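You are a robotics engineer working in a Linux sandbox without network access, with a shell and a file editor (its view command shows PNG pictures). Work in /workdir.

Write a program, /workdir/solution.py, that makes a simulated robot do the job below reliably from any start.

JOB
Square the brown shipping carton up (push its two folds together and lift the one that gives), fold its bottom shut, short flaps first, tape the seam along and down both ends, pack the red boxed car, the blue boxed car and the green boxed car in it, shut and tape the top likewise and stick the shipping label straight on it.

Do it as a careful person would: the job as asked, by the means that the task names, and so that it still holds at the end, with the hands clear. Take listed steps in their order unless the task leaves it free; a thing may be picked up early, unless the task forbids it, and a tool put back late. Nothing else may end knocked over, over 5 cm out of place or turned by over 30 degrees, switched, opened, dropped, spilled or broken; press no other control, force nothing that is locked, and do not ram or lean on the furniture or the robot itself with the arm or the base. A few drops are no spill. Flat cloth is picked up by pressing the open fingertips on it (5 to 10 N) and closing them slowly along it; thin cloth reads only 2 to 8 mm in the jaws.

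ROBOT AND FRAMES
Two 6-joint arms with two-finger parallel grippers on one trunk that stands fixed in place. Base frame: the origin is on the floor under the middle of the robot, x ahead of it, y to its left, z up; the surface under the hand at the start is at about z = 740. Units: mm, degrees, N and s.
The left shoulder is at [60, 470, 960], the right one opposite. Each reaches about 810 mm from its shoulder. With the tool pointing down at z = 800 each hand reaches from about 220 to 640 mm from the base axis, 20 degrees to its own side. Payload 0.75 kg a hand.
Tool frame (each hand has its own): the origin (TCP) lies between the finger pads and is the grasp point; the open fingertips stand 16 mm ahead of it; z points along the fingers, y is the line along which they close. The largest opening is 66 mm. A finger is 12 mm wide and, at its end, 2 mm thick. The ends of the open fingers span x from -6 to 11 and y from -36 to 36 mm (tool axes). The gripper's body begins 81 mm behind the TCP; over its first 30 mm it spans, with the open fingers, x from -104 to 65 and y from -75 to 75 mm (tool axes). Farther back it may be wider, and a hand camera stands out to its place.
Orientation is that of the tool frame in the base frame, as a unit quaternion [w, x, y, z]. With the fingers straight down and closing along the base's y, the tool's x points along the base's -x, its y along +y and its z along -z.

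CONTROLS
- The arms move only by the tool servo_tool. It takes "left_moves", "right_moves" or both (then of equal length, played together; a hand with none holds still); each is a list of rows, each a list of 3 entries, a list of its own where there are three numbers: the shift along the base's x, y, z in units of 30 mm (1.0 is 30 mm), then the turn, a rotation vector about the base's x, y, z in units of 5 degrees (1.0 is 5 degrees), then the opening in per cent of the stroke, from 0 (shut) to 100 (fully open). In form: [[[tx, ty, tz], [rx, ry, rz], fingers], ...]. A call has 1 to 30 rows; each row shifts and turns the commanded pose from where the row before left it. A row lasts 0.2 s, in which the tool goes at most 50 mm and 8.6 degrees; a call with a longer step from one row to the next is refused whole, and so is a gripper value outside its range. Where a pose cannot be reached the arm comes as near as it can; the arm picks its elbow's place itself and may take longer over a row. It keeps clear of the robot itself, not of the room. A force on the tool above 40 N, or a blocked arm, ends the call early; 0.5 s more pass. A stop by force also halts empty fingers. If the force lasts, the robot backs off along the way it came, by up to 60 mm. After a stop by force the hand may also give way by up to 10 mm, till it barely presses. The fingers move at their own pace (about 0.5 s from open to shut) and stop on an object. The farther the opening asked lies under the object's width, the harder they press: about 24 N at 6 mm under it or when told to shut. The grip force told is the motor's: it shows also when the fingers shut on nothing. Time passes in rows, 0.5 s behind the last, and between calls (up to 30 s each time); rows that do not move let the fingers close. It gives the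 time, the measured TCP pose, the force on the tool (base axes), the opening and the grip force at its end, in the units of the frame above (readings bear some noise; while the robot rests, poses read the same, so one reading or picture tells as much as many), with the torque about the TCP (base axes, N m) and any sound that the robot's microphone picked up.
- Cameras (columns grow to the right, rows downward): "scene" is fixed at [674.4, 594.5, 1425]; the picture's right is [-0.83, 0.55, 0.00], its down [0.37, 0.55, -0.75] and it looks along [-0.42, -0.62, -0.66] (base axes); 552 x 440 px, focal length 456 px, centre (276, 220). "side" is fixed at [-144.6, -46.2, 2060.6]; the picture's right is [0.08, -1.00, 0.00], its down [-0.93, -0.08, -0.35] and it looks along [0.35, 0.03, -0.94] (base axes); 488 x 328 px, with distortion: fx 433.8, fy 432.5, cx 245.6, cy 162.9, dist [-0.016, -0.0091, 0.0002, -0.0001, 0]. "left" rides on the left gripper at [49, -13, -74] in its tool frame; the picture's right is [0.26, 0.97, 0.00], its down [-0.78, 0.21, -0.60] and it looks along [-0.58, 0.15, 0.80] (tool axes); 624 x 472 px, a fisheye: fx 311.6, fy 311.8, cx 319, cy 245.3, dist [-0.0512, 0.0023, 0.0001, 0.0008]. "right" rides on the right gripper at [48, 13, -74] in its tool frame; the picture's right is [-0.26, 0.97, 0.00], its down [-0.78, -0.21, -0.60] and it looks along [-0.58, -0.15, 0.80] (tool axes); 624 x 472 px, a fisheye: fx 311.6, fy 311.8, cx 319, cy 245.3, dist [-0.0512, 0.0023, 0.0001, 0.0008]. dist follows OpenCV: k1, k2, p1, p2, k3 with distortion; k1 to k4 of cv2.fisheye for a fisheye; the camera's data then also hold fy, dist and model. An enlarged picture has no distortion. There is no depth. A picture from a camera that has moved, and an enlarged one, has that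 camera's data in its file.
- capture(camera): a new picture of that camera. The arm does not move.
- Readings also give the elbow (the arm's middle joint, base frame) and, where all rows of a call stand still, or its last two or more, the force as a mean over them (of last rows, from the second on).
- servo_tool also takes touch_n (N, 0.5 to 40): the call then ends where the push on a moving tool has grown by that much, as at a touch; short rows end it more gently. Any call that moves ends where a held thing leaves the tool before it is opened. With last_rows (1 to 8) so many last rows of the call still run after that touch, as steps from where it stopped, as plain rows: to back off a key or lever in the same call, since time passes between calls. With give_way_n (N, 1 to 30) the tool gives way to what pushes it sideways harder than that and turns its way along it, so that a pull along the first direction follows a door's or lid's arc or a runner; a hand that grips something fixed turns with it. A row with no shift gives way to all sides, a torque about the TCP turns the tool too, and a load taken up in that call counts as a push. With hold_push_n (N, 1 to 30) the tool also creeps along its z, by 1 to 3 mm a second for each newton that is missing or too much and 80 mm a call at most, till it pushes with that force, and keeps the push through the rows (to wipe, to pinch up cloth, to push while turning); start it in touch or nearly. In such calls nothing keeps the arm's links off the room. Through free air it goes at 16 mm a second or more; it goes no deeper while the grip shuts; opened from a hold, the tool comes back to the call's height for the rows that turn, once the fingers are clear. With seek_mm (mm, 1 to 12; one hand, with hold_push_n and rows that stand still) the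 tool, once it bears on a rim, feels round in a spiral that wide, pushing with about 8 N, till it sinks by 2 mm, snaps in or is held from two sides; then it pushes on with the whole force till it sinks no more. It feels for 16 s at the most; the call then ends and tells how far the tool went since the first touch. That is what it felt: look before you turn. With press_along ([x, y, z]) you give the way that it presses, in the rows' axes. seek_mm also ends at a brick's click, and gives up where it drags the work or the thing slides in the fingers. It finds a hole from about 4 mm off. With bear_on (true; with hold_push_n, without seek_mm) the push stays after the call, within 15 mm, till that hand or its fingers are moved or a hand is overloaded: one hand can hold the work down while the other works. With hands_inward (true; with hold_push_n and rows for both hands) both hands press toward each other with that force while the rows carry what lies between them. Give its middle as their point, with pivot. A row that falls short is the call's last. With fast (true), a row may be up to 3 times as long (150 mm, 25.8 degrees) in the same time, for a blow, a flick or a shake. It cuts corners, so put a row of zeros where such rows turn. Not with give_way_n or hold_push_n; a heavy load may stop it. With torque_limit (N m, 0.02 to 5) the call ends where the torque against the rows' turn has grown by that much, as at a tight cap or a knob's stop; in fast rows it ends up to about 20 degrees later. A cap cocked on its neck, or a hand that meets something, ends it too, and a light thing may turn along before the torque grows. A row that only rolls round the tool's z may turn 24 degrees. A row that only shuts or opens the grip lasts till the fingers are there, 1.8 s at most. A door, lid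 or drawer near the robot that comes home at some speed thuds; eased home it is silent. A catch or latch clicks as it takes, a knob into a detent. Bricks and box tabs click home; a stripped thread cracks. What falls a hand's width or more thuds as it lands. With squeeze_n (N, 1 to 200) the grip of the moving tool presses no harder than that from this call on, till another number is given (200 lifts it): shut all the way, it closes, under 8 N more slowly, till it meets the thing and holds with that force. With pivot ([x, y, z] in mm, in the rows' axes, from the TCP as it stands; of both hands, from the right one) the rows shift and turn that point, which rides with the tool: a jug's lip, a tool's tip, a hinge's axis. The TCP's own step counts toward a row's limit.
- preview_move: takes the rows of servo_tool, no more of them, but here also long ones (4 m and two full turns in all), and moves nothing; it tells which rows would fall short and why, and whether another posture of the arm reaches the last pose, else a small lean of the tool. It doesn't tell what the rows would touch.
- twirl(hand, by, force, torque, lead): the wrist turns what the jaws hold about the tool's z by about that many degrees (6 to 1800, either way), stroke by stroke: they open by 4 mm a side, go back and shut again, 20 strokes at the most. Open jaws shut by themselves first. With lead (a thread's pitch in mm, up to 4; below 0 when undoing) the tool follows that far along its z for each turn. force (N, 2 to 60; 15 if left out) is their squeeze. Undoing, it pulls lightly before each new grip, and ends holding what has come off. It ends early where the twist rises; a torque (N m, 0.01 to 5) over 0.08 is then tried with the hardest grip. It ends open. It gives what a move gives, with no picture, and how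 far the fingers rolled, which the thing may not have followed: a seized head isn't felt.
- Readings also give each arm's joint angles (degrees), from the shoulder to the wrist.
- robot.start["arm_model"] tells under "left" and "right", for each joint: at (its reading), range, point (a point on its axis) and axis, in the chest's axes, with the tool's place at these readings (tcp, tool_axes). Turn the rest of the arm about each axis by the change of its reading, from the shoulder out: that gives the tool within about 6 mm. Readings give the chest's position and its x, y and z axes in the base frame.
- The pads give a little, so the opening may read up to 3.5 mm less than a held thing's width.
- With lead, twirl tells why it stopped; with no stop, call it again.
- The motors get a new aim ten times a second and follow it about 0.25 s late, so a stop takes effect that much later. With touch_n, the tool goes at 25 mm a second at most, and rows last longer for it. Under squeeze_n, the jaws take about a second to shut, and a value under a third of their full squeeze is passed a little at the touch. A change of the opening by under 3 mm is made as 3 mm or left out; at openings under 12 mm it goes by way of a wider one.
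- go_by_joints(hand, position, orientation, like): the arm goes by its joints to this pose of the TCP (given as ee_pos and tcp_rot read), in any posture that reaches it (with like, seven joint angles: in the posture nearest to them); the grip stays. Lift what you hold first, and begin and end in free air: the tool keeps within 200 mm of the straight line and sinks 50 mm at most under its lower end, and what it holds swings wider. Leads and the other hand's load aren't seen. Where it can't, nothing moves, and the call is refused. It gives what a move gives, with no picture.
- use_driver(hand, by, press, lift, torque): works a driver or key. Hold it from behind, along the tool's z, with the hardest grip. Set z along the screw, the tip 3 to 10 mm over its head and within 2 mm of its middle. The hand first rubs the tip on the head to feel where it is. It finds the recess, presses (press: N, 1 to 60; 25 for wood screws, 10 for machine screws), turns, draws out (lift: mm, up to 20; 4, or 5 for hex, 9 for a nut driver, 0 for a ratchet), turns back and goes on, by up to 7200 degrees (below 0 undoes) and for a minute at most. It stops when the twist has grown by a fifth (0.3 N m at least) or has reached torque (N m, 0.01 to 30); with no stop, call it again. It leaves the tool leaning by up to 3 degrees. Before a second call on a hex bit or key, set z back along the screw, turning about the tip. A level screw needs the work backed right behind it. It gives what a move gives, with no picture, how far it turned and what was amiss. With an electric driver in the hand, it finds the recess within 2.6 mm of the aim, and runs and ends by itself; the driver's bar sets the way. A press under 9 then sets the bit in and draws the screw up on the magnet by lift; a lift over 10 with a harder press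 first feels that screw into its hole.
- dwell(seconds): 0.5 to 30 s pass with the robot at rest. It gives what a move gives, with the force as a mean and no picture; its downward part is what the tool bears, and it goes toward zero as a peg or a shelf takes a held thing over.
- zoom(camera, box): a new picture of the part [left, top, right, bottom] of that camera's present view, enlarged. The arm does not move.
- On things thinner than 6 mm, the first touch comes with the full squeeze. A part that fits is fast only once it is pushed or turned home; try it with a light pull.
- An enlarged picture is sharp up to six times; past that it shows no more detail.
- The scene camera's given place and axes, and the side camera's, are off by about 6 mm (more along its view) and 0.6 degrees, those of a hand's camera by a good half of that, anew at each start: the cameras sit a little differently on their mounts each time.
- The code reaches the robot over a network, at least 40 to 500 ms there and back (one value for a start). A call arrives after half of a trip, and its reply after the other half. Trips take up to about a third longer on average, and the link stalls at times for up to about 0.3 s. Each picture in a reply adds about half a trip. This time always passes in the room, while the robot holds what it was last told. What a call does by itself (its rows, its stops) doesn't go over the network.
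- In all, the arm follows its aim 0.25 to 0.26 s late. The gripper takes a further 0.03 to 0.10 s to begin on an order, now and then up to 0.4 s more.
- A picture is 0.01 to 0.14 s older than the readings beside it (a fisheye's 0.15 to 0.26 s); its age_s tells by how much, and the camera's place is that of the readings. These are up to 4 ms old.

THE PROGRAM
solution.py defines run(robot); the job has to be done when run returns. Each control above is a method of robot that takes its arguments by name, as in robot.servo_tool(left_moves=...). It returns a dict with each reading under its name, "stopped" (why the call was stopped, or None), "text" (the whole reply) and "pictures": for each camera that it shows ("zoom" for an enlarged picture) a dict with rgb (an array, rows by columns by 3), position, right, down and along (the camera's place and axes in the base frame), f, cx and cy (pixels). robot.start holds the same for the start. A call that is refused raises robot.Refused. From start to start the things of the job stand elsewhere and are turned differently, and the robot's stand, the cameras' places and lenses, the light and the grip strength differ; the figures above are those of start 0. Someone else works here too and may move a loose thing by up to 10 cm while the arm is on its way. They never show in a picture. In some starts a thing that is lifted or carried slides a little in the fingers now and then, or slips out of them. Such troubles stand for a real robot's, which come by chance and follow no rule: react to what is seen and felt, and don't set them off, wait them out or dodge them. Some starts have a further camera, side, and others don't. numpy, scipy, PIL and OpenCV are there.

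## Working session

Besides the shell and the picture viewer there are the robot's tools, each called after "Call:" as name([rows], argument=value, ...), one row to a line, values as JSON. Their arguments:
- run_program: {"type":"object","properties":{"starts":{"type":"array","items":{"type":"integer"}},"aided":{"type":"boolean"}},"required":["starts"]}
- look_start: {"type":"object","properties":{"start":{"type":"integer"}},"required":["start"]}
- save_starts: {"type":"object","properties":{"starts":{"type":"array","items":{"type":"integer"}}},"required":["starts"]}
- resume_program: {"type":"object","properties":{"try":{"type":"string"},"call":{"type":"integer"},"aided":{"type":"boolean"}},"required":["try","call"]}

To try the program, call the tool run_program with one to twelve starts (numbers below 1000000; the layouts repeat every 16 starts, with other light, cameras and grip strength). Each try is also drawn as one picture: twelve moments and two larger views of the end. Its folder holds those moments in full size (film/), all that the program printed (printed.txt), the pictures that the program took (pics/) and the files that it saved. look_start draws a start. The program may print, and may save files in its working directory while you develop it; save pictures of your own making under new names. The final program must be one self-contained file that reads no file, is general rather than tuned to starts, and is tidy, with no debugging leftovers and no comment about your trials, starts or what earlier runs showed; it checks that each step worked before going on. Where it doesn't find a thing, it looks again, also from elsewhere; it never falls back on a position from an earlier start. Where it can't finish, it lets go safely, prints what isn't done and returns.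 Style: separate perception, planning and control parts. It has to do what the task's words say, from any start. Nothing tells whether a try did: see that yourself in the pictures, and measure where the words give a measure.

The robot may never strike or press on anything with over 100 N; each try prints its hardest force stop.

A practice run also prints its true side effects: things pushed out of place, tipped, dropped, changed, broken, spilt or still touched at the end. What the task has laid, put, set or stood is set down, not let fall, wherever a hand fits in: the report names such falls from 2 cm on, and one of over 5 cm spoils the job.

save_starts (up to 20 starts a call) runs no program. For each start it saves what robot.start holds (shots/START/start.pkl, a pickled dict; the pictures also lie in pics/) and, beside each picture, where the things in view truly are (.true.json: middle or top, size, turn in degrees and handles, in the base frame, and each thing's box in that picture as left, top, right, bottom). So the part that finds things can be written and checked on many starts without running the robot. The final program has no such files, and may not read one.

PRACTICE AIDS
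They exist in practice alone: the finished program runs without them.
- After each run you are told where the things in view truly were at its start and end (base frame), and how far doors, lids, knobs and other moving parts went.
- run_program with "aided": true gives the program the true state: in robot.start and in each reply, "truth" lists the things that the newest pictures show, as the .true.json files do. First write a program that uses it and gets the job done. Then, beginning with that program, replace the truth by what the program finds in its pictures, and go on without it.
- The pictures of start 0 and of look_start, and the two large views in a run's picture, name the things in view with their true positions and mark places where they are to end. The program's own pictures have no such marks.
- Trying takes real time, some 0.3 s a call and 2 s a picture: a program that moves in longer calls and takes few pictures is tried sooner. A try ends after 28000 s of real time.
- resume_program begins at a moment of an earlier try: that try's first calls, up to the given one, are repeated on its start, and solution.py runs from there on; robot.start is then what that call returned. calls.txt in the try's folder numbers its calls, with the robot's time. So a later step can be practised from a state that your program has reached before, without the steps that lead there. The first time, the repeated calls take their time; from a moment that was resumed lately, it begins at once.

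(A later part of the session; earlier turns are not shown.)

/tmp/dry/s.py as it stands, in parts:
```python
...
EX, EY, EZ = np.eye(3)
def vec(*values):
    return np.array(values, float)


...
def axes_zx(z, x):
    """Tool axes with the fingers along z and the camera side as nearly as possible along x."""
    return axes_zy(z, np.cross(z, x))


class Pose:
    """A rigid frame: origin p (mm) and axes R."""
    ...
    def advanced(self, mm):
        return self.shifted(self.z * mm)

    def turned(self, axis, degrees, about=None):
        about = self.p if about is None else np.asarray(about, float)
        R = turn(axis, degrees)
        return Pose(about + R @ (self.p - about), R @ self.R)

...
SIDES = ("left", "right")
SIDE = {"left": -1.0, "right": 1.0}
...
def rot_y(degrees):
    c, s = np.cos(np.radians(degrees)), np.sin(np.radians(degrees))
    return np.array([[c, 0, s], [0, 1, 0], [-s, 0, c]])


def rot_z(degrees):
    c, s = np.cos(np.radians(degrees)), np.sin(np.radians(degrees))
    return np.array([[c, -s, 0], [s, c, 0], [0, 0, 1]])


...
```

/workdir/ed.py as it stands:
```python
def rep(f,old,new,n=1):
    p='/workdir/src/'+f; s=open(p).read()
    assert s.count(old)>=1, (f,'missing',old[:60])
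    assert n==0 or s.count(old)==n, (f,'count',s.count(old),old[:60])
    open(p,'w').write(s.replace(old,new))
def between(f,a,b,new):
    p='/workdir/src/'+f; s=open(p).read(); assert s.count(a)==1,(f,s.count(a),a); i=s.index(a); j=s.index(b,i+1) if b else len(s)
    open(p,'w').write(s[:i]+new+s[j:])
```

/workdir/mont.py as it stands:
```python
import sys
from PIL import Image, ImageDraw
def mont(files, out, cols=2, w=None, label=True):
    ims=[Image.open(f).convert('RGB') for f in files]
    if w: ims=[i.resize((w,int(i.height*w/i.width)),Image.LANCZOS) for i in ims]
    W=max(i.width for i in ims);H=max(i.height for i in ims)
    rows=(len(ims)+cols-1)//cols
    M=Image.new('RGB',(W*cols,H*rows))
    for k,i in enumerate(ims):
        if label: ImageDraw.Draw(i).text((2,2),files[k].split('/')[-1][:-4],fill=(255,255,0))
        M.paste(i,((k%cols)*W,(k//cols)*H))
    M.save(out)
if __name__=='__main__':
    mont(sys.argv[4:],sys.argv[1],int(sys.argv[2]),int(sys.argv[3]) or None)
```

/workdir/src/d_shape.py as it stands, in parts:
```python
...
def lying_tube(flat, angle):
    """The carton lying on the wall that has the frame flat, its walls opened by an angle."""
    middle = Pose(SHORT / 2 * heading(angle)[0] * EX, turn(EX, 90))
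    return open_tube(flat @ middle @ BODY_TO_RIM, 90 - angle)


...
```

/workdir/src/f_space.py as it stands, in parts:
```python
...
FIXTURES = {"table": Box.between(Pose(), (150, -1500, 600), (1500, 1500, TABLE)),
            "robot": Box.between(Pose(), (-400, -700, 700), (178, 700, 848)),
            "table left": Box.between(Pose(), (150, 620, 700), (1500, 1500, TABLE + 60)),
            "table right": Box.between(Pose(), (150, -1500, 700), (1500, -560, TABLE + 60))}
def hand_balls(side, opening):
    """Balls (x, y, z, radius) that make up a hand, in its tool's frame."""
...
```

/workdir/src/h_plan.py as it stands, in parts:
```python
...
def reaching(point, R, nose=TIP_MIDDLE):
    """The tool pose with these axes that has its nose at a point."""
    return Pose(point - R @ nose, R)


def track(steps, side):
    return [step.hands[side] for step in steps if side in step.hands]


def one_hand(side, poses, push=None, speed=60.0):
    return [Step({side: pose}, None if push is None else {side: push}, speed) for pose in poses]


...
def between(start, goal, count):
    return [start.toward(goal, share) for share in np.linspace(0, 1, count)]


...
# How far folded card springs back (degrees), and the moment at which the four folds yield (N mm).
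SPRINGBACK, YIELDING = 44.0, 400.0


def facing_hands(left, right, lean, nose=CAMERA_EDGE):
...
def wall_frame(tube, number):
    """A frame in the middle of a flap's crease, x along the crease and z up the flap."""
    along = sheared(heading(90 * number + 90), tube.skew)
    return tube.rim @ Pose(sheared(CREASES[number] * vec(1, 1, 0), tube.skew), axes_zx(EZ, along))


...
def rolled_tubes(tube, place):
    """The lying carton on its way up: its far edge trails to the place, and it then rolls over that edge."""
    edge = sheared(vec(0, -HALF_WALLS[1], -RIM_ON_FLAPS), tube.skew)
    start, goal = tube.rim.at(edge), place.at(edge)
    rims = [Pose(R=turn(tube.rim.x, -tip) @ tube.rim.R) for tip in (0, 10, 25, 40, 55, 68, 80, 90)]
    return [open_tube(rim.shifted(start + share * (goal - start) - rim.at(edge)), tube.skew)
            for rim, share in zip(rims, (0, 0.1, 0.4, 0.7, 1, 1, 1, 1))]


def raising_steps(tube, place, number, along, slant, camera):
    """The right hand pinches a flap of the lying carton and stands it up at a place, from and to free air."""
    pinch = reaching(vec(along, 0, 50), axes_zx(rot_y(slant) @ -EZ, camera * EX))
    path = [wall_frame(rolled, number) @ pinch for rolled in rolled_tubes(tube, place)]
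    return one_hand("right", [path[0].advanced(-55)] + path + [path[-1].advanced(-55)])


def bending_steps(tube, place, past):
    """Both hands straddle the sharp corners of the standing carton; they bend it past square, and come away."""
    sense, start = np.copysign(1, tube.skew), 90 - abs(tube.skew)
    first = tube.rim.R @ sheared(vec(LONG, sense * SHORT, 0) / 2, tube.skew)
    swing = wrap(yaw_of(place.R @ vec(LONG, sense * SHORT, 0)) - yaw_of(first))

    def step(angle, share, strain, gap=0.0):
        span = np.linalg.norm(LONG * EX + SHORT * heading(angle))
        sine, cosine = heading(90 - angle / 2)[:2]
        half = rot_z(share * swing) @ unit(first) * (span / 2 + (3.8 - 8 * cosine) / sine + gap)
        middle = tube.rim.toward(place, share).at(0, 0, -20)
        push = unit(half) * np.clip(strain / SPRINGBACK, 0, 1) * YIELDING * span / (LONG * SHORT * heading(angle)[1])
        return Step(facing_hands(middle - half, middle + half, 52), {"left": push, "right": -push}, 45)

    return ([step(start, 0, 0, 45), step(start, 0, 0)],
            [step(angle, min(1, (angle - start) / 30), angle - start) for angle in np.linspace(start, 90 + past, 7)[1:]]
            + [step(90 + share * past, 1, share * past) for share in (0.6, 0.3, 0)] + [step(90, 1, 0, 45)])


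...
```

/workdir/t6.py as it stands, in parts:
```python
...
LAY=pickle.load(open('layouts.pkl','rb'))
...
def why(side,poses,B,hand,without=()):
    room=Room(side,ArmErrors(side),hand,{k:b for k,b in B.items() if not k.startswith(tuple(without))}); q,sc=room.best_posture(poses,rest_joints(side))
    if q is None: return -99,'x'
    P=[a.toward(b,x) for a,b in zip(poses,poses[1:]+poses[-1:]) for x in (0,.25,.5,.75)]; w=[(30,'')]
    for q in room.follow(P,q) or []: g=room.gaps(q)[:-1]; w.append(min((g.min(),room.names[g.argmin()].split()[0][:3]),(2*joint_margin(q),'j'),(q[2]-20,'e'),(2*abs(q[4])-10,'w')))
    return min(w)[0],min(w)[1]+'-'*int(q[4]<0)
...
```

```bash
cd /workdir && sed -n 1,340p src/p_job.py
```

```text
# ---------------------------------------------------------------- the job

BOTH_HANDS = {"left": 50, "right": 50}
# Two fingertips on one side and one on the other all bear, however the hands are aligned.
THREE_POINTS = {"left": 42, "right": 12}
DRAGGING_HANDS = {"left": 14, "right": 14}
LONG_FLAP_HANDS = {"right": 0, "left": 50}
FOLDING_STATIONS = stations((380, 405, 355, 430), (10, -25, 40, -60), (-108, -96, -120), RIM_ON_FLAPS)
PACKING_STATIONS = (stations((405, 430, 380), (10, 40, -20), (-115, -125), RIM_ON_BOTTOM)
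                    + stations((370, 340, 400), (10, 40, -20), (10, 0), RIM_ON_BOTTOM))
TAPING_STATIONS = stations((360, 345, 375, 330, 390), (-35, -55, -15, 5), (-24, -30, -18), RIM_ON_FLAPS)


class Job:
    def __init__(self, robot):
        self.rig = Rig(robot)
        self.watch = Watch(self.rig)
        self.grips = {}
        self.carried = {}
        self.held = None
        self.gun_home = self.gun_stand = None
        self.gun_is_home = True

    def stages(self):
        return [("finding the things", self.watch.survey),
                ("making room", self.make_room),
                ("squaring the carton up", self.square_up),
                ("folding the bottom's short flaps", self.fold_short_flaps),
                ("folding the bottom's long flaps", self.fold_long_flaps),
                ("taping the bottom", self.tape_bottom),
                ("turning the carton over", self.turn_over),
                *[(f"packing the {name}", partial(self.pack, name)) for name in CARS],
                ("folding the top's short flaps", self.fold_short_flaps),
                ("folding the top's long flaps", self.fold_long_flaps),
                ("taping the top", self.tape_top),
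                ("sticking the label on", self.stick_label),
                ("putting the gun back", self.return_gun)]

    # ------------------------------------------------------------ what the stages share

    def attempt(self, act, tries=3):
        """Act, and after trouble get clear and act again."""
        for left in reversed(range(tries)):
            try:
                return act()
            except Trouble:
                if not left:
                    raise
                self.get_clear()

    def achieve(self, act, done, failure):
        """Work on the carton and look at it, till it is as wanted."""
        for _ in range(3):
            try:
                act()
            except Trouble as trouble:
                failure = str(trouble)
                self.get_clear()
            self.watch.see_carton()
            if done(self.watch.carton):
                return
        raise Trouble(failure)

    def get_clear(self):
        """Open the empty hands, note what has been lost, and draw back."""
        for side, arm in self.rig.arms.items():
            if len(arm.burden) and arm.opening < arm.grip + 2:
                arm.hold()
            if not len(arm.burden) and arm.grip < max(10, arm.opening - 2):
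                self.rig.grip(side, arm.opening + 25)
        self.rig.back_off(*SIDES)

    def carton_room(self, carton, *rims):
        return self.rig.clearance([carton_box(carton._replace(rim=rim)) for rim in rims], ("carton",))

    def best_drag(self, start, goal, spots):
        return choose([((spot, lean), abs(lean - 20) / 5) for spot in spots for lean in (20, 10, 32, 45)],
                      lambda way: self.rig.ease(dragging_steps(start, goal, *way), DRAGGING_HANDS, ("carton", "table")))

    def at_carton(self, plan, grips, nose=TIP_MIDDLE):
        """Bring the hands to the start of the steps that plan gives, and see that the carton is still there."""
        rig, watch = self.rig, self.watch
        for side in grips:
            if not len(rig.arms[side].burden):
                rig.arms[side].nose = nose
        for _ in range(3):
            steps = plan(watch.carton)
            rig.begin(steps, grips)
            views = [rig.look(side) for side in grips if not len(rig.arms[side].burden)]
            if watch.carton_stayed(views or watch.look_from("right", watch.carton.rim.p, 360, 45, toward=-90)):
                return steps
            if not watch.carton_moved():
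                break
        steps = plan(watch.carton)
        rig.begin(steps, grips)
        return steps

    def best_grip(self, name, place, grips, opening):
        side = THINGS[name].side
        return choose(grips, lambda grip: self.rig.ease(taking_steps(side, place, grip), {side: opening}, (name, "table")))

    def reach_for(self, name, grips, opening):
        """Put the fingers round a thing, by the best of the grips."""
        rig, watch, side = self.rig, self.watch, THINGS[name].side
        rig.arms[side].hold()
        before = None
        for _ in range(4):
            place = watch.places[name]
            grip, _ = self.best_grip(name, place, grips, opening)
            if grip is None:
                raise Trouble(f"the {name} is out of reach")
            rig.begin(taking_steps(side, place, grip), {side: opening}, (name, "table"))
            if watch.stayed(name) or before and within(place, before, 5, 3):
                steps = taking_steps(side, watch.places[name], grip)
                rig.perform(steps[:1])
                rig.settle(side, within=1)
                rig.perform(steps[1:2], lag=12)
                rig.settle(side)
                self.grips[name] = grip
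                return
            before = place
            watch.find(name)
        raise Trouble(f"the {name} does not stay put")

    def lift(self, name):
        self.watch.forget(name)
        self.carried[THINGS[name].side] = name
        self.rig.perform(taking_steps(THINGS[name].side, self.watch.places[name], self.grips[name])[2:])

    def set_down(self, name, place, opening):
        rig, side = self.rig, THINGS[name].side
        arm, steps = rig.arms[side], setting_steps(side, place, self.grips[name])
        rig.begin(steps, {side: arm.grip}, ("table",), pace=0.7)
        arm.nose = TIP_MIDDLE
        rig.perform([steps[1]._replace(pushes={side: -3 * EZ})])
        arm.hold()
        rig.move(grips={side: opening}, pushes={side: np.zeros(3)}, rest=2)
        self.watch.note(name, place)
        rig.perform(steps[:1])

    def let_go(self):
        """Put back what the hands hold, and take them clear."""
        self.get_clear()
        for side, name in self.carried.items():
            if len(self.rig.arms[side].burden):
                self.set_down(name, self.watch.places[name], GUN_OPENING if name == "gun" else STROKE)
        self.rig.park(*SIDES)

    # ------------------------------------------------------------ squaring

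    def make_room(self):
        """Lay the gun aside if it is where the carton will be worked on."""
        rig, watch = self.rig, self.watch
        for name in CARS:
            watch.find(name)
        watch.find("feeder")
        work = Carton(TAPING_STATIONS[0][0], RIM_ON_FLAPS, np.zeros(4))

        def rate(stand):
            yield 2 * rig.clearance(gun_boxes(stand).values(), ("gun", "carton")) - 10
            yield 2 * rig.clearance(gun_boxes(stand).values(), ("gun", "robot", "feeder")) - 10
            yield min(np.linalg.norm(stand.at(x, 0, 0)[:2] - work.rim.p[:2]) for x in (-157, 0, 150)) - 170
            room = Room("right", rig.right.errors, hand_balls("right", GUN_OPENING),
                        {**rig.room("right", ("gun", "table")).boxes, "work": carton_box(work)})
            yield room.best_posture(track(taking_steps("right", stand, GUN_GRIPS[0][0]), "right"), rig.right.posture)[1]

        self.gun_home = watch.find("gun")
        stands = [(stand, cost + 10) for stand, cost in stations(
            range(260, 500, 35), range(-440, -290, 35), range(-170, 11, 20), 0, self.gun_home)
            if stand.at(GUN_BALLS[:, :3])[:, 1].min() > -480]
        stand, _ = choose(stands + [(self.gun_home, 0)], rate)
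        if stand not in (None, self.gun_home):
            self.gun_stand = stand
            self.attempt(self.take_gun)
            self.lay_gun_down(stand)

    def square_up(self):
        watch = self.watch
        for _ in range(3):
            try:
                self.place_flat_carton()
                self.open_flat_carton()
                watch.see_carton()
                if abs(watch.skew) < 8:
                    return
            except Trouble:
                self.get_clear()
            if not watch.find_flat():
                break
        raise Trouble("it does not stand square")

    def best_standing(self, flat):
        """Where the carton is best stood up after it has been opened here."""
        def rate(rim):
            first = Pose(np.append(lifting_point(flat)[:2], rim.p[2]), rim.R)
            yield self.carton_room(Carton(rim, RIM_ON_FLAPS, np.zeros(4)), *between(first, rim, 3)[1:])
            yield from self.rig.ease(squaring_steps(flat, rim), THREE_POINTS, ("carton", "table"))
            yield from self.rig.ease(short_flap_steps(rim)[0], BOTH_HANDS)

        return choose(FOLDING_STATIONS, rate)

    def place_flat_carton(self):
        """Drag the flat carton to where both hands fit beside its folds, unless they do where it lies."""
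        rig, watch = self.rig, self.watch

        def rate(middle):
            flat = middle @ FLAT_TO_MIDDLE.inv()
            if middle is not here:
                yield 5 + rig.clearance([flat_box(frame @ FLAT_TO_MIDDLE.inv()) for frame in between(here, middle, 5)[1:]],
                                        ("carton",))
            yield from rig.ease(squaring_steps(flat, flat)[:9], THREE_POINTS, ("carton", "table"))
            yield 6 + self.best_standing(flat)[1]
            if middle is not here:
                yield self.best_drag(here, middle, FLAT_SPOTS)[1]

        for _ in range(3):
            here = watch.flat @ FLAT_TO_MIDDLE
            places = stations(range(320, 470, 30), range(-110, 101, 30), range(-115, -74, 10), here.p[2] - TABLE, here)
            goal, _ = choose([(place, 6 + cost / 2) for place, cost in places] + [(here, 0)], rate, 14)
            if goal in (None, here):
                return
            steps = dragging_steps(here, goal, *self.best_drag(here, goal, FLAT_SPOTS)[0])
            for arm in rig.arms.values():
                arm.nose = BACK_EDGE
            rig.begin(steps, DRAGGING_HANDS, ("carton", "table"))
            if watch.flat_stayed(SIDES):
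                rig.perform(steps, lag=40)
                watch.note_flat(goal @ FLAT_TO_MIDDLE.inv())
            if not watch.find_flat():
                raise Trouble("the flat carton is lost")

    def open_flat_carton(self):
        rig, watch = self.rig, self.watch
        flat = watch.flat
        for arm in rig.arms.values():
            arm.nose = CAMERA_EDGE
        station, _ = self.best_standing(flat)
        if station is None:
            raise Trouble("there is no room for it")
        rig.begin(squaring_steps(flat, station), THREE_POINTS, ("carton", "table"))
        if not watch.flat_stayed(SIDES):
            raise Trouble("the flat carton has moved")
        rig.perform([Step(beside_folds(flat, 6, 25, 25))])
        rig.settle(*SIDES, within=1)
        rig.perform([Step(beside_folds(flat, 6, 2.5, 2.5), None, 30),
                     Step(beside_folds(flat, 6, 2.5, 2.5), {side: -6 * EZ for side in SIDES})])
        left, right = (flat.local(rig.arms[side].tip)[2] for side in SIDES)
        if max(left, right) > 9:
            raise Trouble("a hand came down on it")
        rig.perform([Step(beside_folds(flat, 6, left, right + 4), SLACK)])
        rig.settle(*SIDES, within=0.6)
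        rig.perform(opening_steps(flat, left, right + 4), lag=22)
        watch.expect(Carton(station, RIM_ON_FLAPS, np.zeros(4)))
        rig.perform(standing_steps(flat, station))

    # ------------------------------------------------------------ folding

    def best_pinch(self, carton, goal):
        return choose(FLAP_PINCHES, lambda pinch: self.rig.ease(sliding_steps(carton, goal, *pinch), {"right": 45}))

    def station_carton(self, places, rate_work):
        """Slide the carton to the place where the next work is easiest, unless it stands well already."""
        rig, watch = self.rig, self.watch
        watch.carton = facing(watch.carton, heading(-60))

        def rate(rim):
            carton = watch.carton
            if rim is not carton.rim:
                yield 8 + self.carton_room(carton, *between(carton.rim, rim, 5)[1:])
            yield from rate_work(rim)
            if rim is not carton.rim:
                yield self.best_pinch(carton, rim)[1]

        def best_place():
            lowered = [(Pose(vec(*rim.p[:2], watch.carton.rim.p[2]), rim.R), cost + 9) for rim, cost in places]
            return choose(lowered + [(watch.carton.rim, 0)], rate)[0]

        def slide(goal):
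            steps = self.at_carton(
                lambda carton: sliding_steps(carton, goal, *self.best_pinch(carton, goal)[0]), {"right": 45})
            rig.perform(steps[1:2])
            if rig.grip("right", 0) < 0.5:
                raise Trouble("the flap is not between the fingers")
            watch.expect(watch.carton._replace(rim=goal))
            rig.perform(steps[2:-1])
            rig.settle("right", within=2)
            rig.grip("right", 40)
            rig.perform(steps[-1:])

        for _ in range(3):
            place = best_place()
            if place is None:
                raise Trouble("there is no room for it")
            if place is watch.carton.rim:
                return
            rig.park("left")
            self.achieve(partial(slide, place), lambda carton: within(carton.rim, place, 40, 15), "it does not slide")

    def fold_short_flaps(self):
        rig, watch = self.rig, self.watch

        def fold():
            steps = self.at_carton(lambda carton: short_flap_steps(carton.rim, min(0, *carton.flaps[::2]))[0], BOTH_HANDS)
            rig.perform(steps[:-1])
            rig.perform(steps[-1:], lag=14)
            rig.dwell(10)
            rig.perform(short_flap_steps(watch.carton.rim)[1])
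            watch.expect(with_flaps(watch.carton, False, 80))

        self.station_carton(FOLDING_STATIONS, lambda rim: rig.ease(short_flap_steps(rim)[0], BOTH_HANDS))
        self.achieve(fold, lambda carton: min(carton.flaps[::2]) > 75, "a short flap stays up")

    def fold_long_flaps(self):
        rig, watch = self.rig, self.watch

        def rate(rim):
            with_gun = np.concatenate([hand_balls("right", 22), placed(HANGING_GUN, GUN_BALLS)])
            stroke = track(gun_steps(rim, HANGING_GUN, WHOLE_STROKE), "right")
            yield rig.best_posture("right", stroke, ("carton", "gun"), with_gun)[1]
            yield from rig.ease(sum(long_flap_steps(rim, -20)[:2], []), LONG_FLAP_HANDS)
            room = Room("right", rig.right.errors, hand_balls("right", GUN_OPENING),
                        {"carton": carton_box(watch.carton._replace(rim=rim, flaps=np.full(4, 50)))})
            yield room.best_posture(track(taking_steps("right", watch.places["gun"], GUN_GRIPS[0][0]), "right"), rig.right.posture)[1]

        def fold():
            rig.perform(self.at_carton(
                lambda carton: sum(long_flap_steps(carton.rim, min(0, *carton.flaps[1::2]))[:2], []), LONG_FLAP_HANDS)[:7])
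            rim = watch.carton.rim
            for _ in range(9):
                rig.dwell(6)
                if (rig.right.lag() - rig.left.lag()) @ rim.y < -3:
                    break
            _, shut, away = long_flap_steps(rim)
            rig.perform(shut, lag=20)
            rig.dwell(8)
            rig.perform(away)
            watch.expect(with_flaps(watch.carton, True, 53))
```

```bash
cd /workdir && sed -n 340,660p src/p_job.py
```

```text
        self.station_carton(TAPING_STATIONS, rate)
        self.achieve(fold, lambda carton: min(carton.flaps[1::2]) > 35, "a long flap stays up")

    # ------------------------------------------------------------ taping

    def tape_bottom(self):
        self.tape()
        self.lay_gun_down(self.gun_stand or self.gun_home)

    def tape_top(self):
        self.tape()
        home, room = self.best_home(self.watch.carton)
        self.lay_gun_down(home if room > 6 else self.gun_stand or self.gun_home)

    def return_gun(self):
        if not self.gun_is_home:
            self.attempt(self.take_gun)
            self.lay_gun_down(self.best_home(self.watch.carton)[0] or self.gun_home)
        self.rig.park(*SIDES)

    def lay_gun_down(self, place):
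        self.set_down("gun", place, GUN_OPENING)
        self.gun_is_home = place is not self.gun_stand

    def best_home(self, carton):
        """The place, within a hand's breadth of where the gun lay at first, at which it is easiest to set down."""
        rig, home = self.rig, self.gun_home
        room = Room("right", rig.right.errors, hand_balls("right", GUN_OPENING),
                    {**rig.room("right", ("table",)).boxes, "carton": carton_box(carton)})
        places = [(home.shifted(shift * heading(way)).turned(EZ, swing), shift / 4 + abs(swing) / 3)
                  for shift, way in [(0, 0)] + list(product((15, 30), range(0, 360, 60))) for swing in (0, -9, 9, -18, 18)]
        return choose(places, lambda place: [
            room.best_posture(track(setting_steps("right", place, self.grips["gun"]), "right"), rig.right.posture)[1],
            2 * room.block_gaps(placed(place, GUN_BALLS)).min()])

    def tape(self):
        def lay():
            if not len(self.rig.right.burden):
                self.attempt(self.take_gun)
            self.run_tape()

        self.achieve(lay, lambda carton: min(carton.flaps[1::2]) > 80 and self.watch.taped(), "the tape does not hold")

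    def hold_gun(self, held):
        self.held = held
        self.rig.right.hold(placed(held, GUN_BALLS), (0.25, held.at(10, 10, 25)), held.at(ROLLER))

    def take_gun(self):
        self.reach_for("gun", GUN_GRIPS, GUN_OPENING)
        if self.gun_is_home:
            self.gun_home, self.gun_is_home = self.watch.places["gun"], False
        if not 17 < self.rig.grip("right", 0) < 36:
            raise Trouble("the gun's handle is not between the fingers")
        self.hold_gun(HANGING_GUN)
        self.lift("gun")
        if not 17 < self.rig.right.opening < 27:
            self.set_down("gun", self.watch.places["gun"], GUN_OPENING)
            raise Trouble("the gun sits askew between the fingers")

    def run_tape(self):
        """Lay one strip: up the far end, along the seam and down the near end, the left hand holding the flaps."""
        rig, watch = self.rig, self.watch
        self.at_carton(lambda carton: one_hand("left", [over_both_flaps(carton.rim, h) for h in (65, 3)]), {"left": 54})
        rim = watch.carton.rim
        rig.perform(one_hand("left", [over_both_flaps(rim, 3)], -19 * EZ, 30))
        watch.expect(with_flaps(watch.carton, True, 90))

        def roll(strokes, left=None):
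            rig.perform(gun_steps(rim, self.held, strokes, left), lag=38)

        rig.begin(gun_steps(rim, self.held, WHOLE_STROKE), {"right": 0}, pace=0.7)
        held = watch.in_hand("right", GUN, self.held, PINCH, (3, 0, 4, 0, 6, 2), [rig.look(side) for side in SIDES])
        self.hold_gun(held or self.held)
        roll(BEFORE_WALL[:1])
        rig.settle("right")
        rig.sounds = ""
        roll(BEFORE_WALL[1:])
        roll(UP_WALL[:-1], 2 * rim.x - 22 * EZ)
        roll(UP_WALL[-1:], -19 * EZ)
        if "rip" not in rig.sounds:
            raise Trouble("the tape does not catch")
        swung = np.degrees((rim.local(rig.right.tip)[0] - ON_WALL) / np.linalg.norm((ROLLER - PINCH)[:2]))
        self.hold_gun(self.held @ Pose(PINCH, rot_z(-swung)) @ Pose(-PINCH))
        roll(ONTO_TOP)

        rig.perform(one_hand("left", [rig.left.aim.advanced(-60)], np.zeros(3), 120))
        rig.begin(one_hand("left", [behind_the_gun(rim, 60).shifted(50 * rim.y), behind_the_gun(rim, 3)]), {"left": 0})
        roll(ALONG_TOP)
        rig.perform(one_hand("left", [behind_the_gun(rim, 30)], speed=100))
        rig.settle("left")
        rig.perform(one_hand("left", [behind_the_gun(rim, 3)], -16 * EZ, 30))
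        roll(TO_THE_EDGE, -19 * EZ)
        roll(DOWN_WALL, -2 * rim.x - 22 * EZ)
        roll(TEAR_OFF, -19 * EZ)
        rig.perform(one_hand("left", [rig.left.aim.advanced(-60)], np.zeros(3), 120))
        rig.begin(one_hand("right", [(watch.places["gun"] @ GUN_GRIP).shifted(0, 0, 190)]), {"right": 0}, pace=0.7)

    # ------------------------------------------------------------ turning over

    def turn_over(self):
        rig, watch = self.rig, self.watch
        rim = watch.carton.rim
        body = set_on_table(Pose(rim.p, rim.R @ rot_y(180)))
        watch.expect(open_carton(body))
        watch.former = None

        def rate(way):
            (lying, *first), (upright, *second) = turning_over(body, *way)
            yield 8 + self.carton_room(watch.carton, lying @ BODY_TO_RIM, upright @ BODY_TO_RIM)
            yield from rig.ease(quarter_turn(body, lying, *first), THREE_POINTS)
            yield from rig.ease(quarter_turn(lying, upright, *second), THREE_POINTS)

        def roll(goal, *press):
            steps = self.at_carton(lambda carton: quarter_turn(carton.rim @ BODY_TO_RIM.inv(), goal, *press), THREE_POINTS)
            watch.expect(open_carton(goal))
            rig.perform(steps)

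        def spread():
            rig.perform(self.at_carton(lambda carton: spreading_steps(carton.rim), BOTH_HANDS, BACK_EDGE))
            watch.expect(with_flaps(watch.carton, True, -20))

        way, _ = choose([((station, sense), cost) for sense in (1, -1)
                         for station, cost in stations((385, 365, 405), (-15, -45, 15), (-8, -20, 6), 0)], rate)
        if way is None:
            raise Trouble("there is no room for it")
        for goal, *press in turning_over(body, *way):
            self.achieve(partial(roll, goal, *press), lambda carton: carton.rim.z @ goal.z > 0.9, "it does not roll")
        watch.carton = facing(watch.carton, heading(-60))
        self.achieve(spread, lambda carton: max(carton.flaps[1::2]) < -8, "its flaps do not spread")
        rig.park("right")

    # ------------------------------------------------------------ packing

    def pack(self, name):
        for _ in range(5):
            try:
                self.pack_car(name)
            except Trouble:
                self.let_go()
            if self.watch.in_carton(name):
                return
        raise Trouble("it does not get into the carton")

    def take_car(self, name, grips):
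        """Pick a car up; returns its frame in the tool's, and its size as it lies."""
        rig, arm = self.rig, self.rig.left
        self.reach_for(name, grips, STROKE)
        width = rig.grip("left", 34)
        if not 38 < width < 55:
            raise Trouble(f"the {name} is not between the fingers")
        size = CAR if width > 46 else CAR[[0, 2, 1]]
        held = self.grips[name].level.inv() @ Pose((0, 0, (size[2] - CAR[2]) / 2))
        arm.hold(Box(held, size).balls(), (0.06, held.p))
        self.lift(name)
        return held, size

    def shift_car(self, name):
        """Move a car to where the hand can take it as it must for packing."""
        rig, here = self.rig, self.watch.places[name]

        def rate(place):
            yield rig.clearance([Box(place, CAR)], ()) - 12
            yield from rig.ease(setting_steps("left", place, self.grips[name]), {"left": STROKE}, ("table",))
            yield self.best_grip(name, place, PACKING_GRIPS, STROKE)[1]

        self.take_car(name, SHIFTING_GRIPS)
        places = stations(range(300, 580, 45), range(190, 430, 45), yaw_of(here.x) + np.arange(-90, 91, 30),
                          CAR[2] / 2, here)
        self.set_down(name, choose([(place, cost / 3) for place, cost in places], rate)[0] or here, STROKE)

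    def pack_car(self, name):
        rig, watch, number = self.rig, self.watch, list(CARS).index(name)

        def rate(rim):
            for later in range(number, 3):
                yield from rig.ease(packing_steps(watch.carton._replace(rim=rim), CAR, later, PACKING_GRIPS[0][0].level.inv()),
                                    {"left": STROKE}, ("carton", "table"))

        self.station_carton(PACKING_STATIONS, rate)
        rig.park("right")
        if self.best_grip(name, watch.find(name), PACKING_GRIPS, STROKE)[1] < 3:
            self.shift_car(name)
        self.stow_car(name, number, *self.take_car(name, PACKING_GRIPS))

    def stow_car(self, name, number, held, size):
        rig, watch, arm = self.rig, self.watch, self.rig.left
        inward = held @ Pose(R=rot_z(0 if held.x[0] > 0 else 180))

        def check_hold():
            seen = watch.in_hand("left", car_shape(CARS[name], size), inward, inward.local(vec(0, 0, 6)),
                                 (4, 0, 3, 0, 12, 0), [rig.look("left")])
            if seen is None or not within(seen, inward, 12, 8):
                raise Trouble(f"the {name} slips in the fingers")

        check_hold()
        steps = self.at_carton(lambda carton: packing_steps(carton, size, number, inward), {"left": arm.grip})
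        rig.perform(steps[1:2])
        rig.settle("left")
        check_hold()
        rig.perform(steps[2:], lag=20)
        arm.hold()
        rig.grip("left", STROKE if number < 2 else arm.opening + 7)
        rig.perform(one_hand("left", [arm.aim.advanced(-25), steps[0].hands["left"]], speed=90))

    # ------------------------------------------------------------ the label

    def best_labelling(self, rim):
        """The hand's slant and the side of its camera with which the label is best taken and laid."""
        def rate(way):
            yield from self.rig.ease(laying_steps(label_seat(rim), label_hand(0, *way).inv()), {"right": 14})
            yield self.best_grip("feeder", self.watch.places["feeder"], label_grips(*way), 22)[1]

        return choose([((slant, camera), abs(slant) / 8) for slant in range(-12, 43, 6) for camera in (1, -1)], rate)

    def place_shut_carton(self):
        """Drag the carton to where it can be labelled and is clear of the gun's place, unless it stands so."""
        rig, watch = self.rig, self.watch

        def rate(rim):
            here = watch.carton.rim
            if rim is not here:
                yield 8 + self.carton_room(watch.carton, *between(here, rim, 4)[1:])
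            if not self.gun_is_home:
                yield self.best_home(watch.carton._replace(rim=rim))[1]
            yield self.best_labelling(rim)[1]
            if rim is not here:
                yield self.best_drag(here, rim, TOP_SPOTS)[1]

        def plan(goal, carton):
            way, _ = self.best_drag(carton.rim, goal, TOP_SPOTS)
            if way is None:
                raise Trouble("it is out of reach")
            return dragging_steps(carton.rim.advanced(2), goal.advanced(2), *way)

        def drag(goal):
            steps = self.at_carton(partial(plan, goal), DRAGGING_HANDS, BACK_EDGE)
            watch.expect(watch.carton._replace(rim=goal))
            rig.perform(steps, lag=40)

        for _ in range(3):
            places = stations((360, 330, 400), (60, 20, 100, 140), (-55, -40, -70), RIM_ON_BOTTOM)
            goal, _ = choose([(rim, cost + 12) for rim, cost in places] + [(watch.carton.rim, 0)], rate)
            if goal in (None, watch.carton.rim):
                return
            self.achieve(partial(drag, goal), lambda carton: True, "it does not slide")

    def stick_label(self):
        rig, watch = self.rig, self.watch
        self.place_shut_carton()
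        held = self.attempt(self.take_label)
        rim = watch.carton.rim
        seat = label_seat(rim)
        laying = laying_steps(seat, held)
        rig.perform(laying[:2])
        rig.settle("right", within=1)
        rig.perform(laying[2:])
        rig.right.hold()

        rig.begin(one_hand("left", [on_label(rim, DABS[0], 50), on_label(rim, DABS[-1], 0)]), {"left": 44})
        rig.perform(dabbing_steps(rim, DABS[0])[:-1])
        rig.grip("right", 14)
        rig.perform(leaving_steps(seat, laying[-1].hands["right"]))
        rig.park("right")
        rig.perform(dabbing_steps(rim, DABS[0])[-1:] + [step for along in DABS[1:] for step in dabbing_steps(rim, along)])
        rig.perform(one_hand("left", [on_label(rim, DABS[-1], 70)]))
        straight = watch.label_lies(seat)
        rig.park("left")
        if not straight:
            raise Trouble("it is not seen to lie straight")

    def take_label(self):
        """Bring the label from the feeder to above its seat; returns its frame in the tool's."""
        rig, watch = self.rig, self.watch
        way, _ = self.best_labelling(watch.carton.rim)
        if way is None:
            raise Trouble("it is out of reach")
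        held = label_hand(0, *way).inv()
        if not len(rig.right.burden):
            rig.park("left")
            watch.find("feeder")
            self.reach_for("feeder", label_grips(*way), 22)
            rig.grip("right", 0)
            rig.perform([taking_steps("right", watch.places["feeder"], self.grips["feeder"])[2]._replace(speed=40)])
            rig.right.hold(placed(held, LABEL_BALLS))
        for _ in range(3):
            seat = label_seat(watch.carton.rim)
            rig.begin(laying_steps(seat, held), {"right": 0}, pace=0.6)
            views = watch.look_from("left", seat.at(0, 0, 30), 270, 65)
            seen = watch.in_hand("right", LABEL, drooping(held), LABEL_PINCH, (3, 3, 0, 6, 0, 3), views)
            if watch.carton_stayed(views) or not watch.carton_moved():
                break
        if seen is None:
            rig.right.hold()
            raise Trouble("it is not between the fingers")
        slip = held.inv() @ seen
        twist = yaw_of(slip.x)
        return held @ Pose(slip.at(LABEL_PINCH), rot_z(twist * ramp(abs(twist), 3, 9))) @ Pose(-LABEL_PINCH)


def run(robot):
    job = Job(robot)
    stages = job.stages()
    for number, (name, stage) in enumerate(stages):
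        try:
            stage()
        except (Trouble, robot.Refused) as trouble:
            print(f"Gave up {name}: {trouble}. Not done: " + "; ".join(name for name, _ in stages[number:]))
            try:
                job.let_go()
            except (Trouble, robot.Refused) as further:
                print(f"The hands are not clear: {further}")
            return
    print("The carton is packed, taped and labelled.")
```

```bash
cd /workdir && cat > /tmp/e.py <<'EOF'
from ed import *
between('h_plan.py','def raising_steps(','def bending_steps(','''def raising_steps(tube, place, dip, slant, camera):
    """The right hand, dipping at first, pinches the upper flap of the lying carton and stands it up at a place."""
    pinch = reaching(vec(30, 0, 48), axes_zx(rot_y(slant) @ -EZ, camera * EX))
    path = [wall_frame(rolled, 1) @ pinch.turned(EX, min(0, tip - dip))
            for tip, rolled in zip(TIPS, rolled_tubes(tube, place))]
    return one_hand("right", [path[0].advanced(-55)] + path + [path[-1].advanced(-55)])


''')
rep('h_plan.py','''for tip in (0, 10, 25, 40, 55, 68, 80, 90)]''','for tip in TIPS]')
rep('h_plan.py','''SPRINGBACK, YIELDING = 44.0, 400.0
''','''SPRINGBACK, YIELDING = 44.0, 400.0
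TIPS = (0, 10, 25, 40, 55, 68, 80, 90)
''')
EOF
PYTHONPATH=. python3 /tmp/e.py; cat tl.py | head -20; cat > t13.py <<'EOF'
from t6 import *
B=dict(FIXTURES)
hand=hand_balls('right',50)
tube=lying_tube(Pose((400,0,740),rot_z(-93)),48)
st=track(raising_steps(tube,Pose((400,-45,920),rot_z(-93)),30,0,1),'right')
for p in st: print(p.p.round(),p.z.round(2),p.x.round(2))
for fx,fy in ((400,0),(450,0),(350,0),(400,-60),(400,90),(330,60)):
    tube=lying_tube(Pose((fx,fy,740),rot_z(-93)),48); res=[]
    for dip,slant,camera in product((15,25,35,45),(-40,-20,0,20,40),(1,-1)):
        st=track(raising_steps(tube,Pose((390,0,920),rot_z(-108)),dip,slant,camera),'right')
        r=why('right',st,B,hand)
        if r[0]>0: res.append((r[0]-dip/10,f'{dip},{slant},{camera}:{r[0]:.0f}{r[1]}'))
    print(fx,fy,' '.join(x for _,x in sorted(res,reverse=True)[:12]))
print([tuple(np.round(LAY[s]['flat'])[[0,1,3]].astype(int)) for s in range(16)])
EOF
python3 t13.py 2>&1 | sed 's/np.int64//g' | head -40
```

```text
import sys,glob,os,json
exec(''.join(open(f).read() for f in sorted(glob.glob('/workdir/src/[a-z]_*.py')))+open('/workdir/src/dev.py').read())
def rectify(v, frame, xr, yr, scale=2):
    xs=np.arange(xr[0],xr[1],1/scale); ys=np.arange(yr[1],yr[0],-1/scale)
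    X,Y=np.meshgrid(xs,ys); P=frame.at(np.stack([X,Y,0*X],-1))
    px=v.pixels(P).astype(np.float32)
    return cv2.remap(v.rgb,px[...,0],px[...,1],cv2.INTER_CUBIC)
def grid(ims,cols,out='m.png',w=None):
    if w: ims=[cv2.resize(i,(w,int(i.shape[0]*w/i.shape[1])),interpolation=cv2.INTER_AREA) for i in ims]
    H=max(i.shape[0] for i in ims);W=max(i.shape[1] for i in ims); rows=(len(ims)+cols-1)//cols
    M=np.zeros((H*rows,W*cols,3),np.uint8)
    for k,i in enumerate(ims): M[(k//cols)*H:(k//cols)*H+i.shape[0],(k%cols)*W:(k%cols)*W+i.shape[1]]=i
    Image.fromarray(M).save(out)
def ruled(v,F,xr,yr,scale,step=10,gamma=1):
    im=rectify(v,F,xr,yr,scale); im=(255*(im/255)**gamma).astype(np.uint8); o=im.copy()
    for x in range(int(np.ceil(xr[0]/step))*step,xr[1],step):
        X=int((x-xr[0])*scale); cv2.line(o,(X,0),(X,9999),(255,0,0) if x==0 else (0,255,255),1)
    for y in range(int(np.ceil(yr[0]/step))*step,yr[1],step):
        Y=int((yr[1]-y)*scale); cv2.line(o,(0,Y),(9999,Y),(255,0,0) if y==0 else (0,255,255),1)
    im=cv2.addWeighted(im,.75,o,.25,0)
[231. -61. 826.] [ 0.9 -0.1  0.5] [0.1 1.  0. ]
[278. -64. 853.] [ 0.9 -0.1  0.5] [0.1 1.  0. ]
[283. -64. 894.] [ 1.  -0.1  0.2] [0.1 1.  0. ]
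[276. -62. 946.] [ 0.9 -0.1 -0.3] [0.1 1.  0. ]
[281. -62. 984.] [ 0.8 -0.  -0.6] [0.1 1.  0. ]
[ 294.  -61. 1005.] [ 0.6 -0.  -0.8] [0.1 1.  0. ]
[ 355.  -64. 1009.] [ 0.4 -0.  -0.9] [0.1 1.  0. ]
[ 410.  -67. 1001.] [ 0.2 -0.  -1. ] [0.1 1.  0. ]
[455. -70. 985.] [-0.  0. -1.] [0.1 1.  0. ]
[ 455.  -70. 1040.] [-0.  0. -1.] [0.1 1.  0. ]
400 0 
450 0 
350 0 
400 -60 
400 90 
330 60 
[((297), (29), (-61)), ((495), (66), (-103)), ((384), (182), (-58)), ((438), (21), (-105)), ((396), (104), (-105)), ((408), (-8), (-106)), ((340), (126), (-71)), ((497), (52), (-98)), ((378), (77), (-94)), ((379), (103), (-64)), ((382), (57), (-90)), ((458), (53), (-96)), ((374), (-5), (-97)), ((459), (152), (-115)), ((361), (111), (-101)), ((457), (145), (-103))]
```

```bash
cd /workdir && sed -i 's/pinch.turned(EX, min(0, tip - dip))/pinch.turned(EX, max(0, dip - tip))/' src/h_plan.py && python3 t13.py 2>&1 | sed 's/np.int64//g' | head -17
```

```text
[231. -61. 881.] [ 0.9 -0.1 -0.5] [0.1 1.  0. ]
[278. -64. 853.] [ 0.9 -0.1 -0.5] [0.1 1.  0. ]
[283. -64. 894.] [ 0.9 -0.1 -0.5] [0.1 1.  0. ]
[276. -62. 946.] [ 0.9 -0.1 -0.5] [0.1 1.  0. ]
[281. -62. 984.] [ 0.8 -0.  -0.6] [0.1 1.  0. ]
[ 294.  -61. 1005.] [ 0.6 -0.  -0.8] [0.1 1.  0. ]
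[ 355.  -64. 1009.] [ 0.4 -0.  -0.9] [0.1 1.  0. ]
[ 410.  -67. 1001.] [ 0.2 -0.  -1. ] [0.1 1.  0. ]
[455. -70. 985.] [-0.  0. -1.] [0.1 1.  0. ]
[ 455.  -70. 1040.] [-0.  0. -1.] [0.1 1.  0. ]
400 0 45,-20,-1:0rob
450 0 35,-40,-1:11rob 15,-40,-1:1rob 35,-20,-1:2e 45,-20,-1:2e
350 0 
400 -60 45,-20,-1:0rob
400 90 45,-20,-1:0rob
330 60 
[((297), (29), (-61)), ((495), (66), (-103)), ((384), (182), (-58)), ((438), (21), (-105)), ((396), (104), (-105)), ((408), (-8), (-106)), ((340), (126), (-71)), ((497), (52), (-98)), ((378), (77), (-94)), ((379), (103), (-64)), ((382), (57), (-90)), ((458), (53), (-96)), ((374), (-5), (-97)), ((459), (152), (-115)), ((361), (111), (-101)), ((457), (145), (-103))]
```

```bash
cd /workdir && cat > t13.py <<'EOF'
from t6 import *
B=dict(FIXTURES)
for side in SIDES:
  hand=hand_balls(side,44)
  for fx,fy,yaw in ((400,0,-93),(450,0,-93),(400,-60,-93),(400,90,-93),(400,0,-75),(400,0,-110)):
   for place in (Pose((350,-SIDE[side]*40,920),rot_z(yaw)),):
    tube=lying_tube(Pose((fx,fy,740),rot_z(yaw)),48); res=[]
    for dip,slant,camera in product((25,35,45,55),(-40,-20,0,20,40),(1,-1)):
        st=track(raising_steps(tube,place,dip,slant,camera),'right')
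        r=why(side,st,B,hand)
        if r[0]>-5: res.append((r[0]-dip/10,f'{dip},{slant},{camera}:{r[0]:.0f}{r[1]}'))
    print(side,fx,fy,yaw,' '.join(x for _,x in sorted(res,reverse=True)[:9]))
EOF
python3 t13.py 2>&1 | head -17
```

```text
left 400 0 -93 55,20,1:18rob 45,20,1:1rob
left 450 0 -93 45,20,1:30 55,20,1:30 35,40,1:17rob 35,20,1:14rob 25,40,1:7rob
left 400 -60 -93 55,20,1:18rob 55,40,1:12rob 45,40,1:1rob 45,20,1:1rob
left 400 90 -93 55,20,1:18rob 45,20,1:1rob
left 400 0 -75 55,20,1:24rob 55,40,1:17rob 45,20,1:9rob 45,40,1:4rob
left 400 0 -110 55,20,1:16e 55,40,-1:12w 55,40,1:11w- 45,20,1:3rob
right 400 0 -93 55,-20,-1:17rob 55,-40,-1:7rob 45,-20,-1:0rob 45,-40,-1:-4rob
right 450 0 -93 45,-20,-1:30 55,-20,-1:30 45,-40,-1:28w 35,-40,-1:11rob 35,-20,-1:11rob 25,-40,-1:-2rob
right 400 -60 -93 55,-20,-1:17rob 55,-40,-1:7rob 45,-20,-1:0rob 45,-40,-1:-4rob
right 400 90 -93 55,-20,-1:17rob 55,-40,-1:7rob 45,-20,-1:0rob 45,-40,-1:-4rob
right 400 0 -75 45,-20,-1:20rob 55,-40,1:18w 55,-40,-1:17w- 35,-20,-1:5rob
right 400 0 -110 55,0,-1:17e 55,-20,-1:15rob 45,0,-1:6rob 55,-40,-1:3rob 45,-20,-1:0rob
```

```bash
cd /workdir && python3 - <<'EOF'
from t6 import *
for s in range(16):
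    print(s,' '.join(f"{k[:4]}:{v[0]:.0f},{v[1]:.0f},{v[3]:.0f}" for k,v in LAY[s].items()))
EOF
python3 mont.py m.png 2 700 start0/pics/000_scene.png start0/pics/000_side.png
```

```text
0 flat:297,29,-61 red :226,232,85 blue:338,291,-85 gree:529,259,63 feed:430,-291,-77 gun:253,-374,-78 leaf:578,-110,-84
1 flat:495,66,-103 red :405,366,-53 blue:659,246,-18 gree:543,375,-80 feed:643,-376,-59 gun:387,-354,-70 leaf:778,86,-91
2 flat:384,182,-58 red :266,432,66 blue:566,397,73 gree:435,401,145 feed:587,-175,-87 gun:323,-215,-68 leaf:666,180,-94
3 flat:438,21,-105 red :436,219,-98 blue:334,365,173 gree:546,235,-79 feed:598,-407,-60 gun:380,-399,-74 leaf:665,73,-78
4 flat:396,104,-105 red :308,383,-74 blue:395,399,-92 gree:531,328,-60 feed:584,-281,-66 gun:388,-319,-72 leaf:671,35,-84
5 flat:408,-8,-106 red :303,210,111 blue:410,213,-78 gree:550,184,-19 feed:558,-328,-95 gun:376,-446,-80 leaf:727,28,-91
6 flat:340,126,-71 red :327,379,77 blue:433,349,-83 gree:528,276,80 feed:568,-198,-95 gun:369,-267,-76 leaf:625,117,-80
7 flat:497,52,-98 red :245,134,-101 blue:378,247,-83 gree:567,296,70 feed:592,-358,-96 gun:299,-399,-68 leaf:646,-27,-88
8 flat:378,77,-94 red :311,351,-67 blue:420,283,87 gree:566,316,82 feed:557,-245,-60 gun:338,-340,-70 leaf:760,0,-90
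9 flat:379,103,-64 red :347,313,-91 blue:464,335,89 gree:599,337,-129 feed:571,-284,-86 gun:386,-304,-81 leaf:760,0,-90
10 flat:382,57,-90 red :361,307,109 blue:472,301,-92 gree:662,250,-142 feed:531,-282,-99 gun:350,-330,-72 leaf:760,0,-90
11 flat:458,53,-96 red :325,276,-79 blue:458,332,110 gree:686,193,-168 feed:596,-418,-126 gun:350,-330,-72 leaf:760,0,-90
12 flat:374,-5,-97 red :241,247,-84 blue:469,177,89 gree:442,316,145 feed:527,-355,-97 gun:292,-388,-66 leaf:578,12,-92
13 flat:459,152,-115 red :278,318,112 blue:385,369,-90 gree:575,412,74 feed:502,-176,-66 gun:350,-330,-72 leaf:760,0,-90
14 flat:361,111,-101 red :266,329,-86 blue:458,335,-95 gree:548,107,-98 feed:497,-310,-62 gun:293,-317,-73 leaf:664,91,-88
15 flat:457,145,-103 red :367,376,-109 blue:466,371,-89 gree:628,326,-43 feed:639,-302,-127 gun:463,-299,-84 leaf:760,0,-90
```

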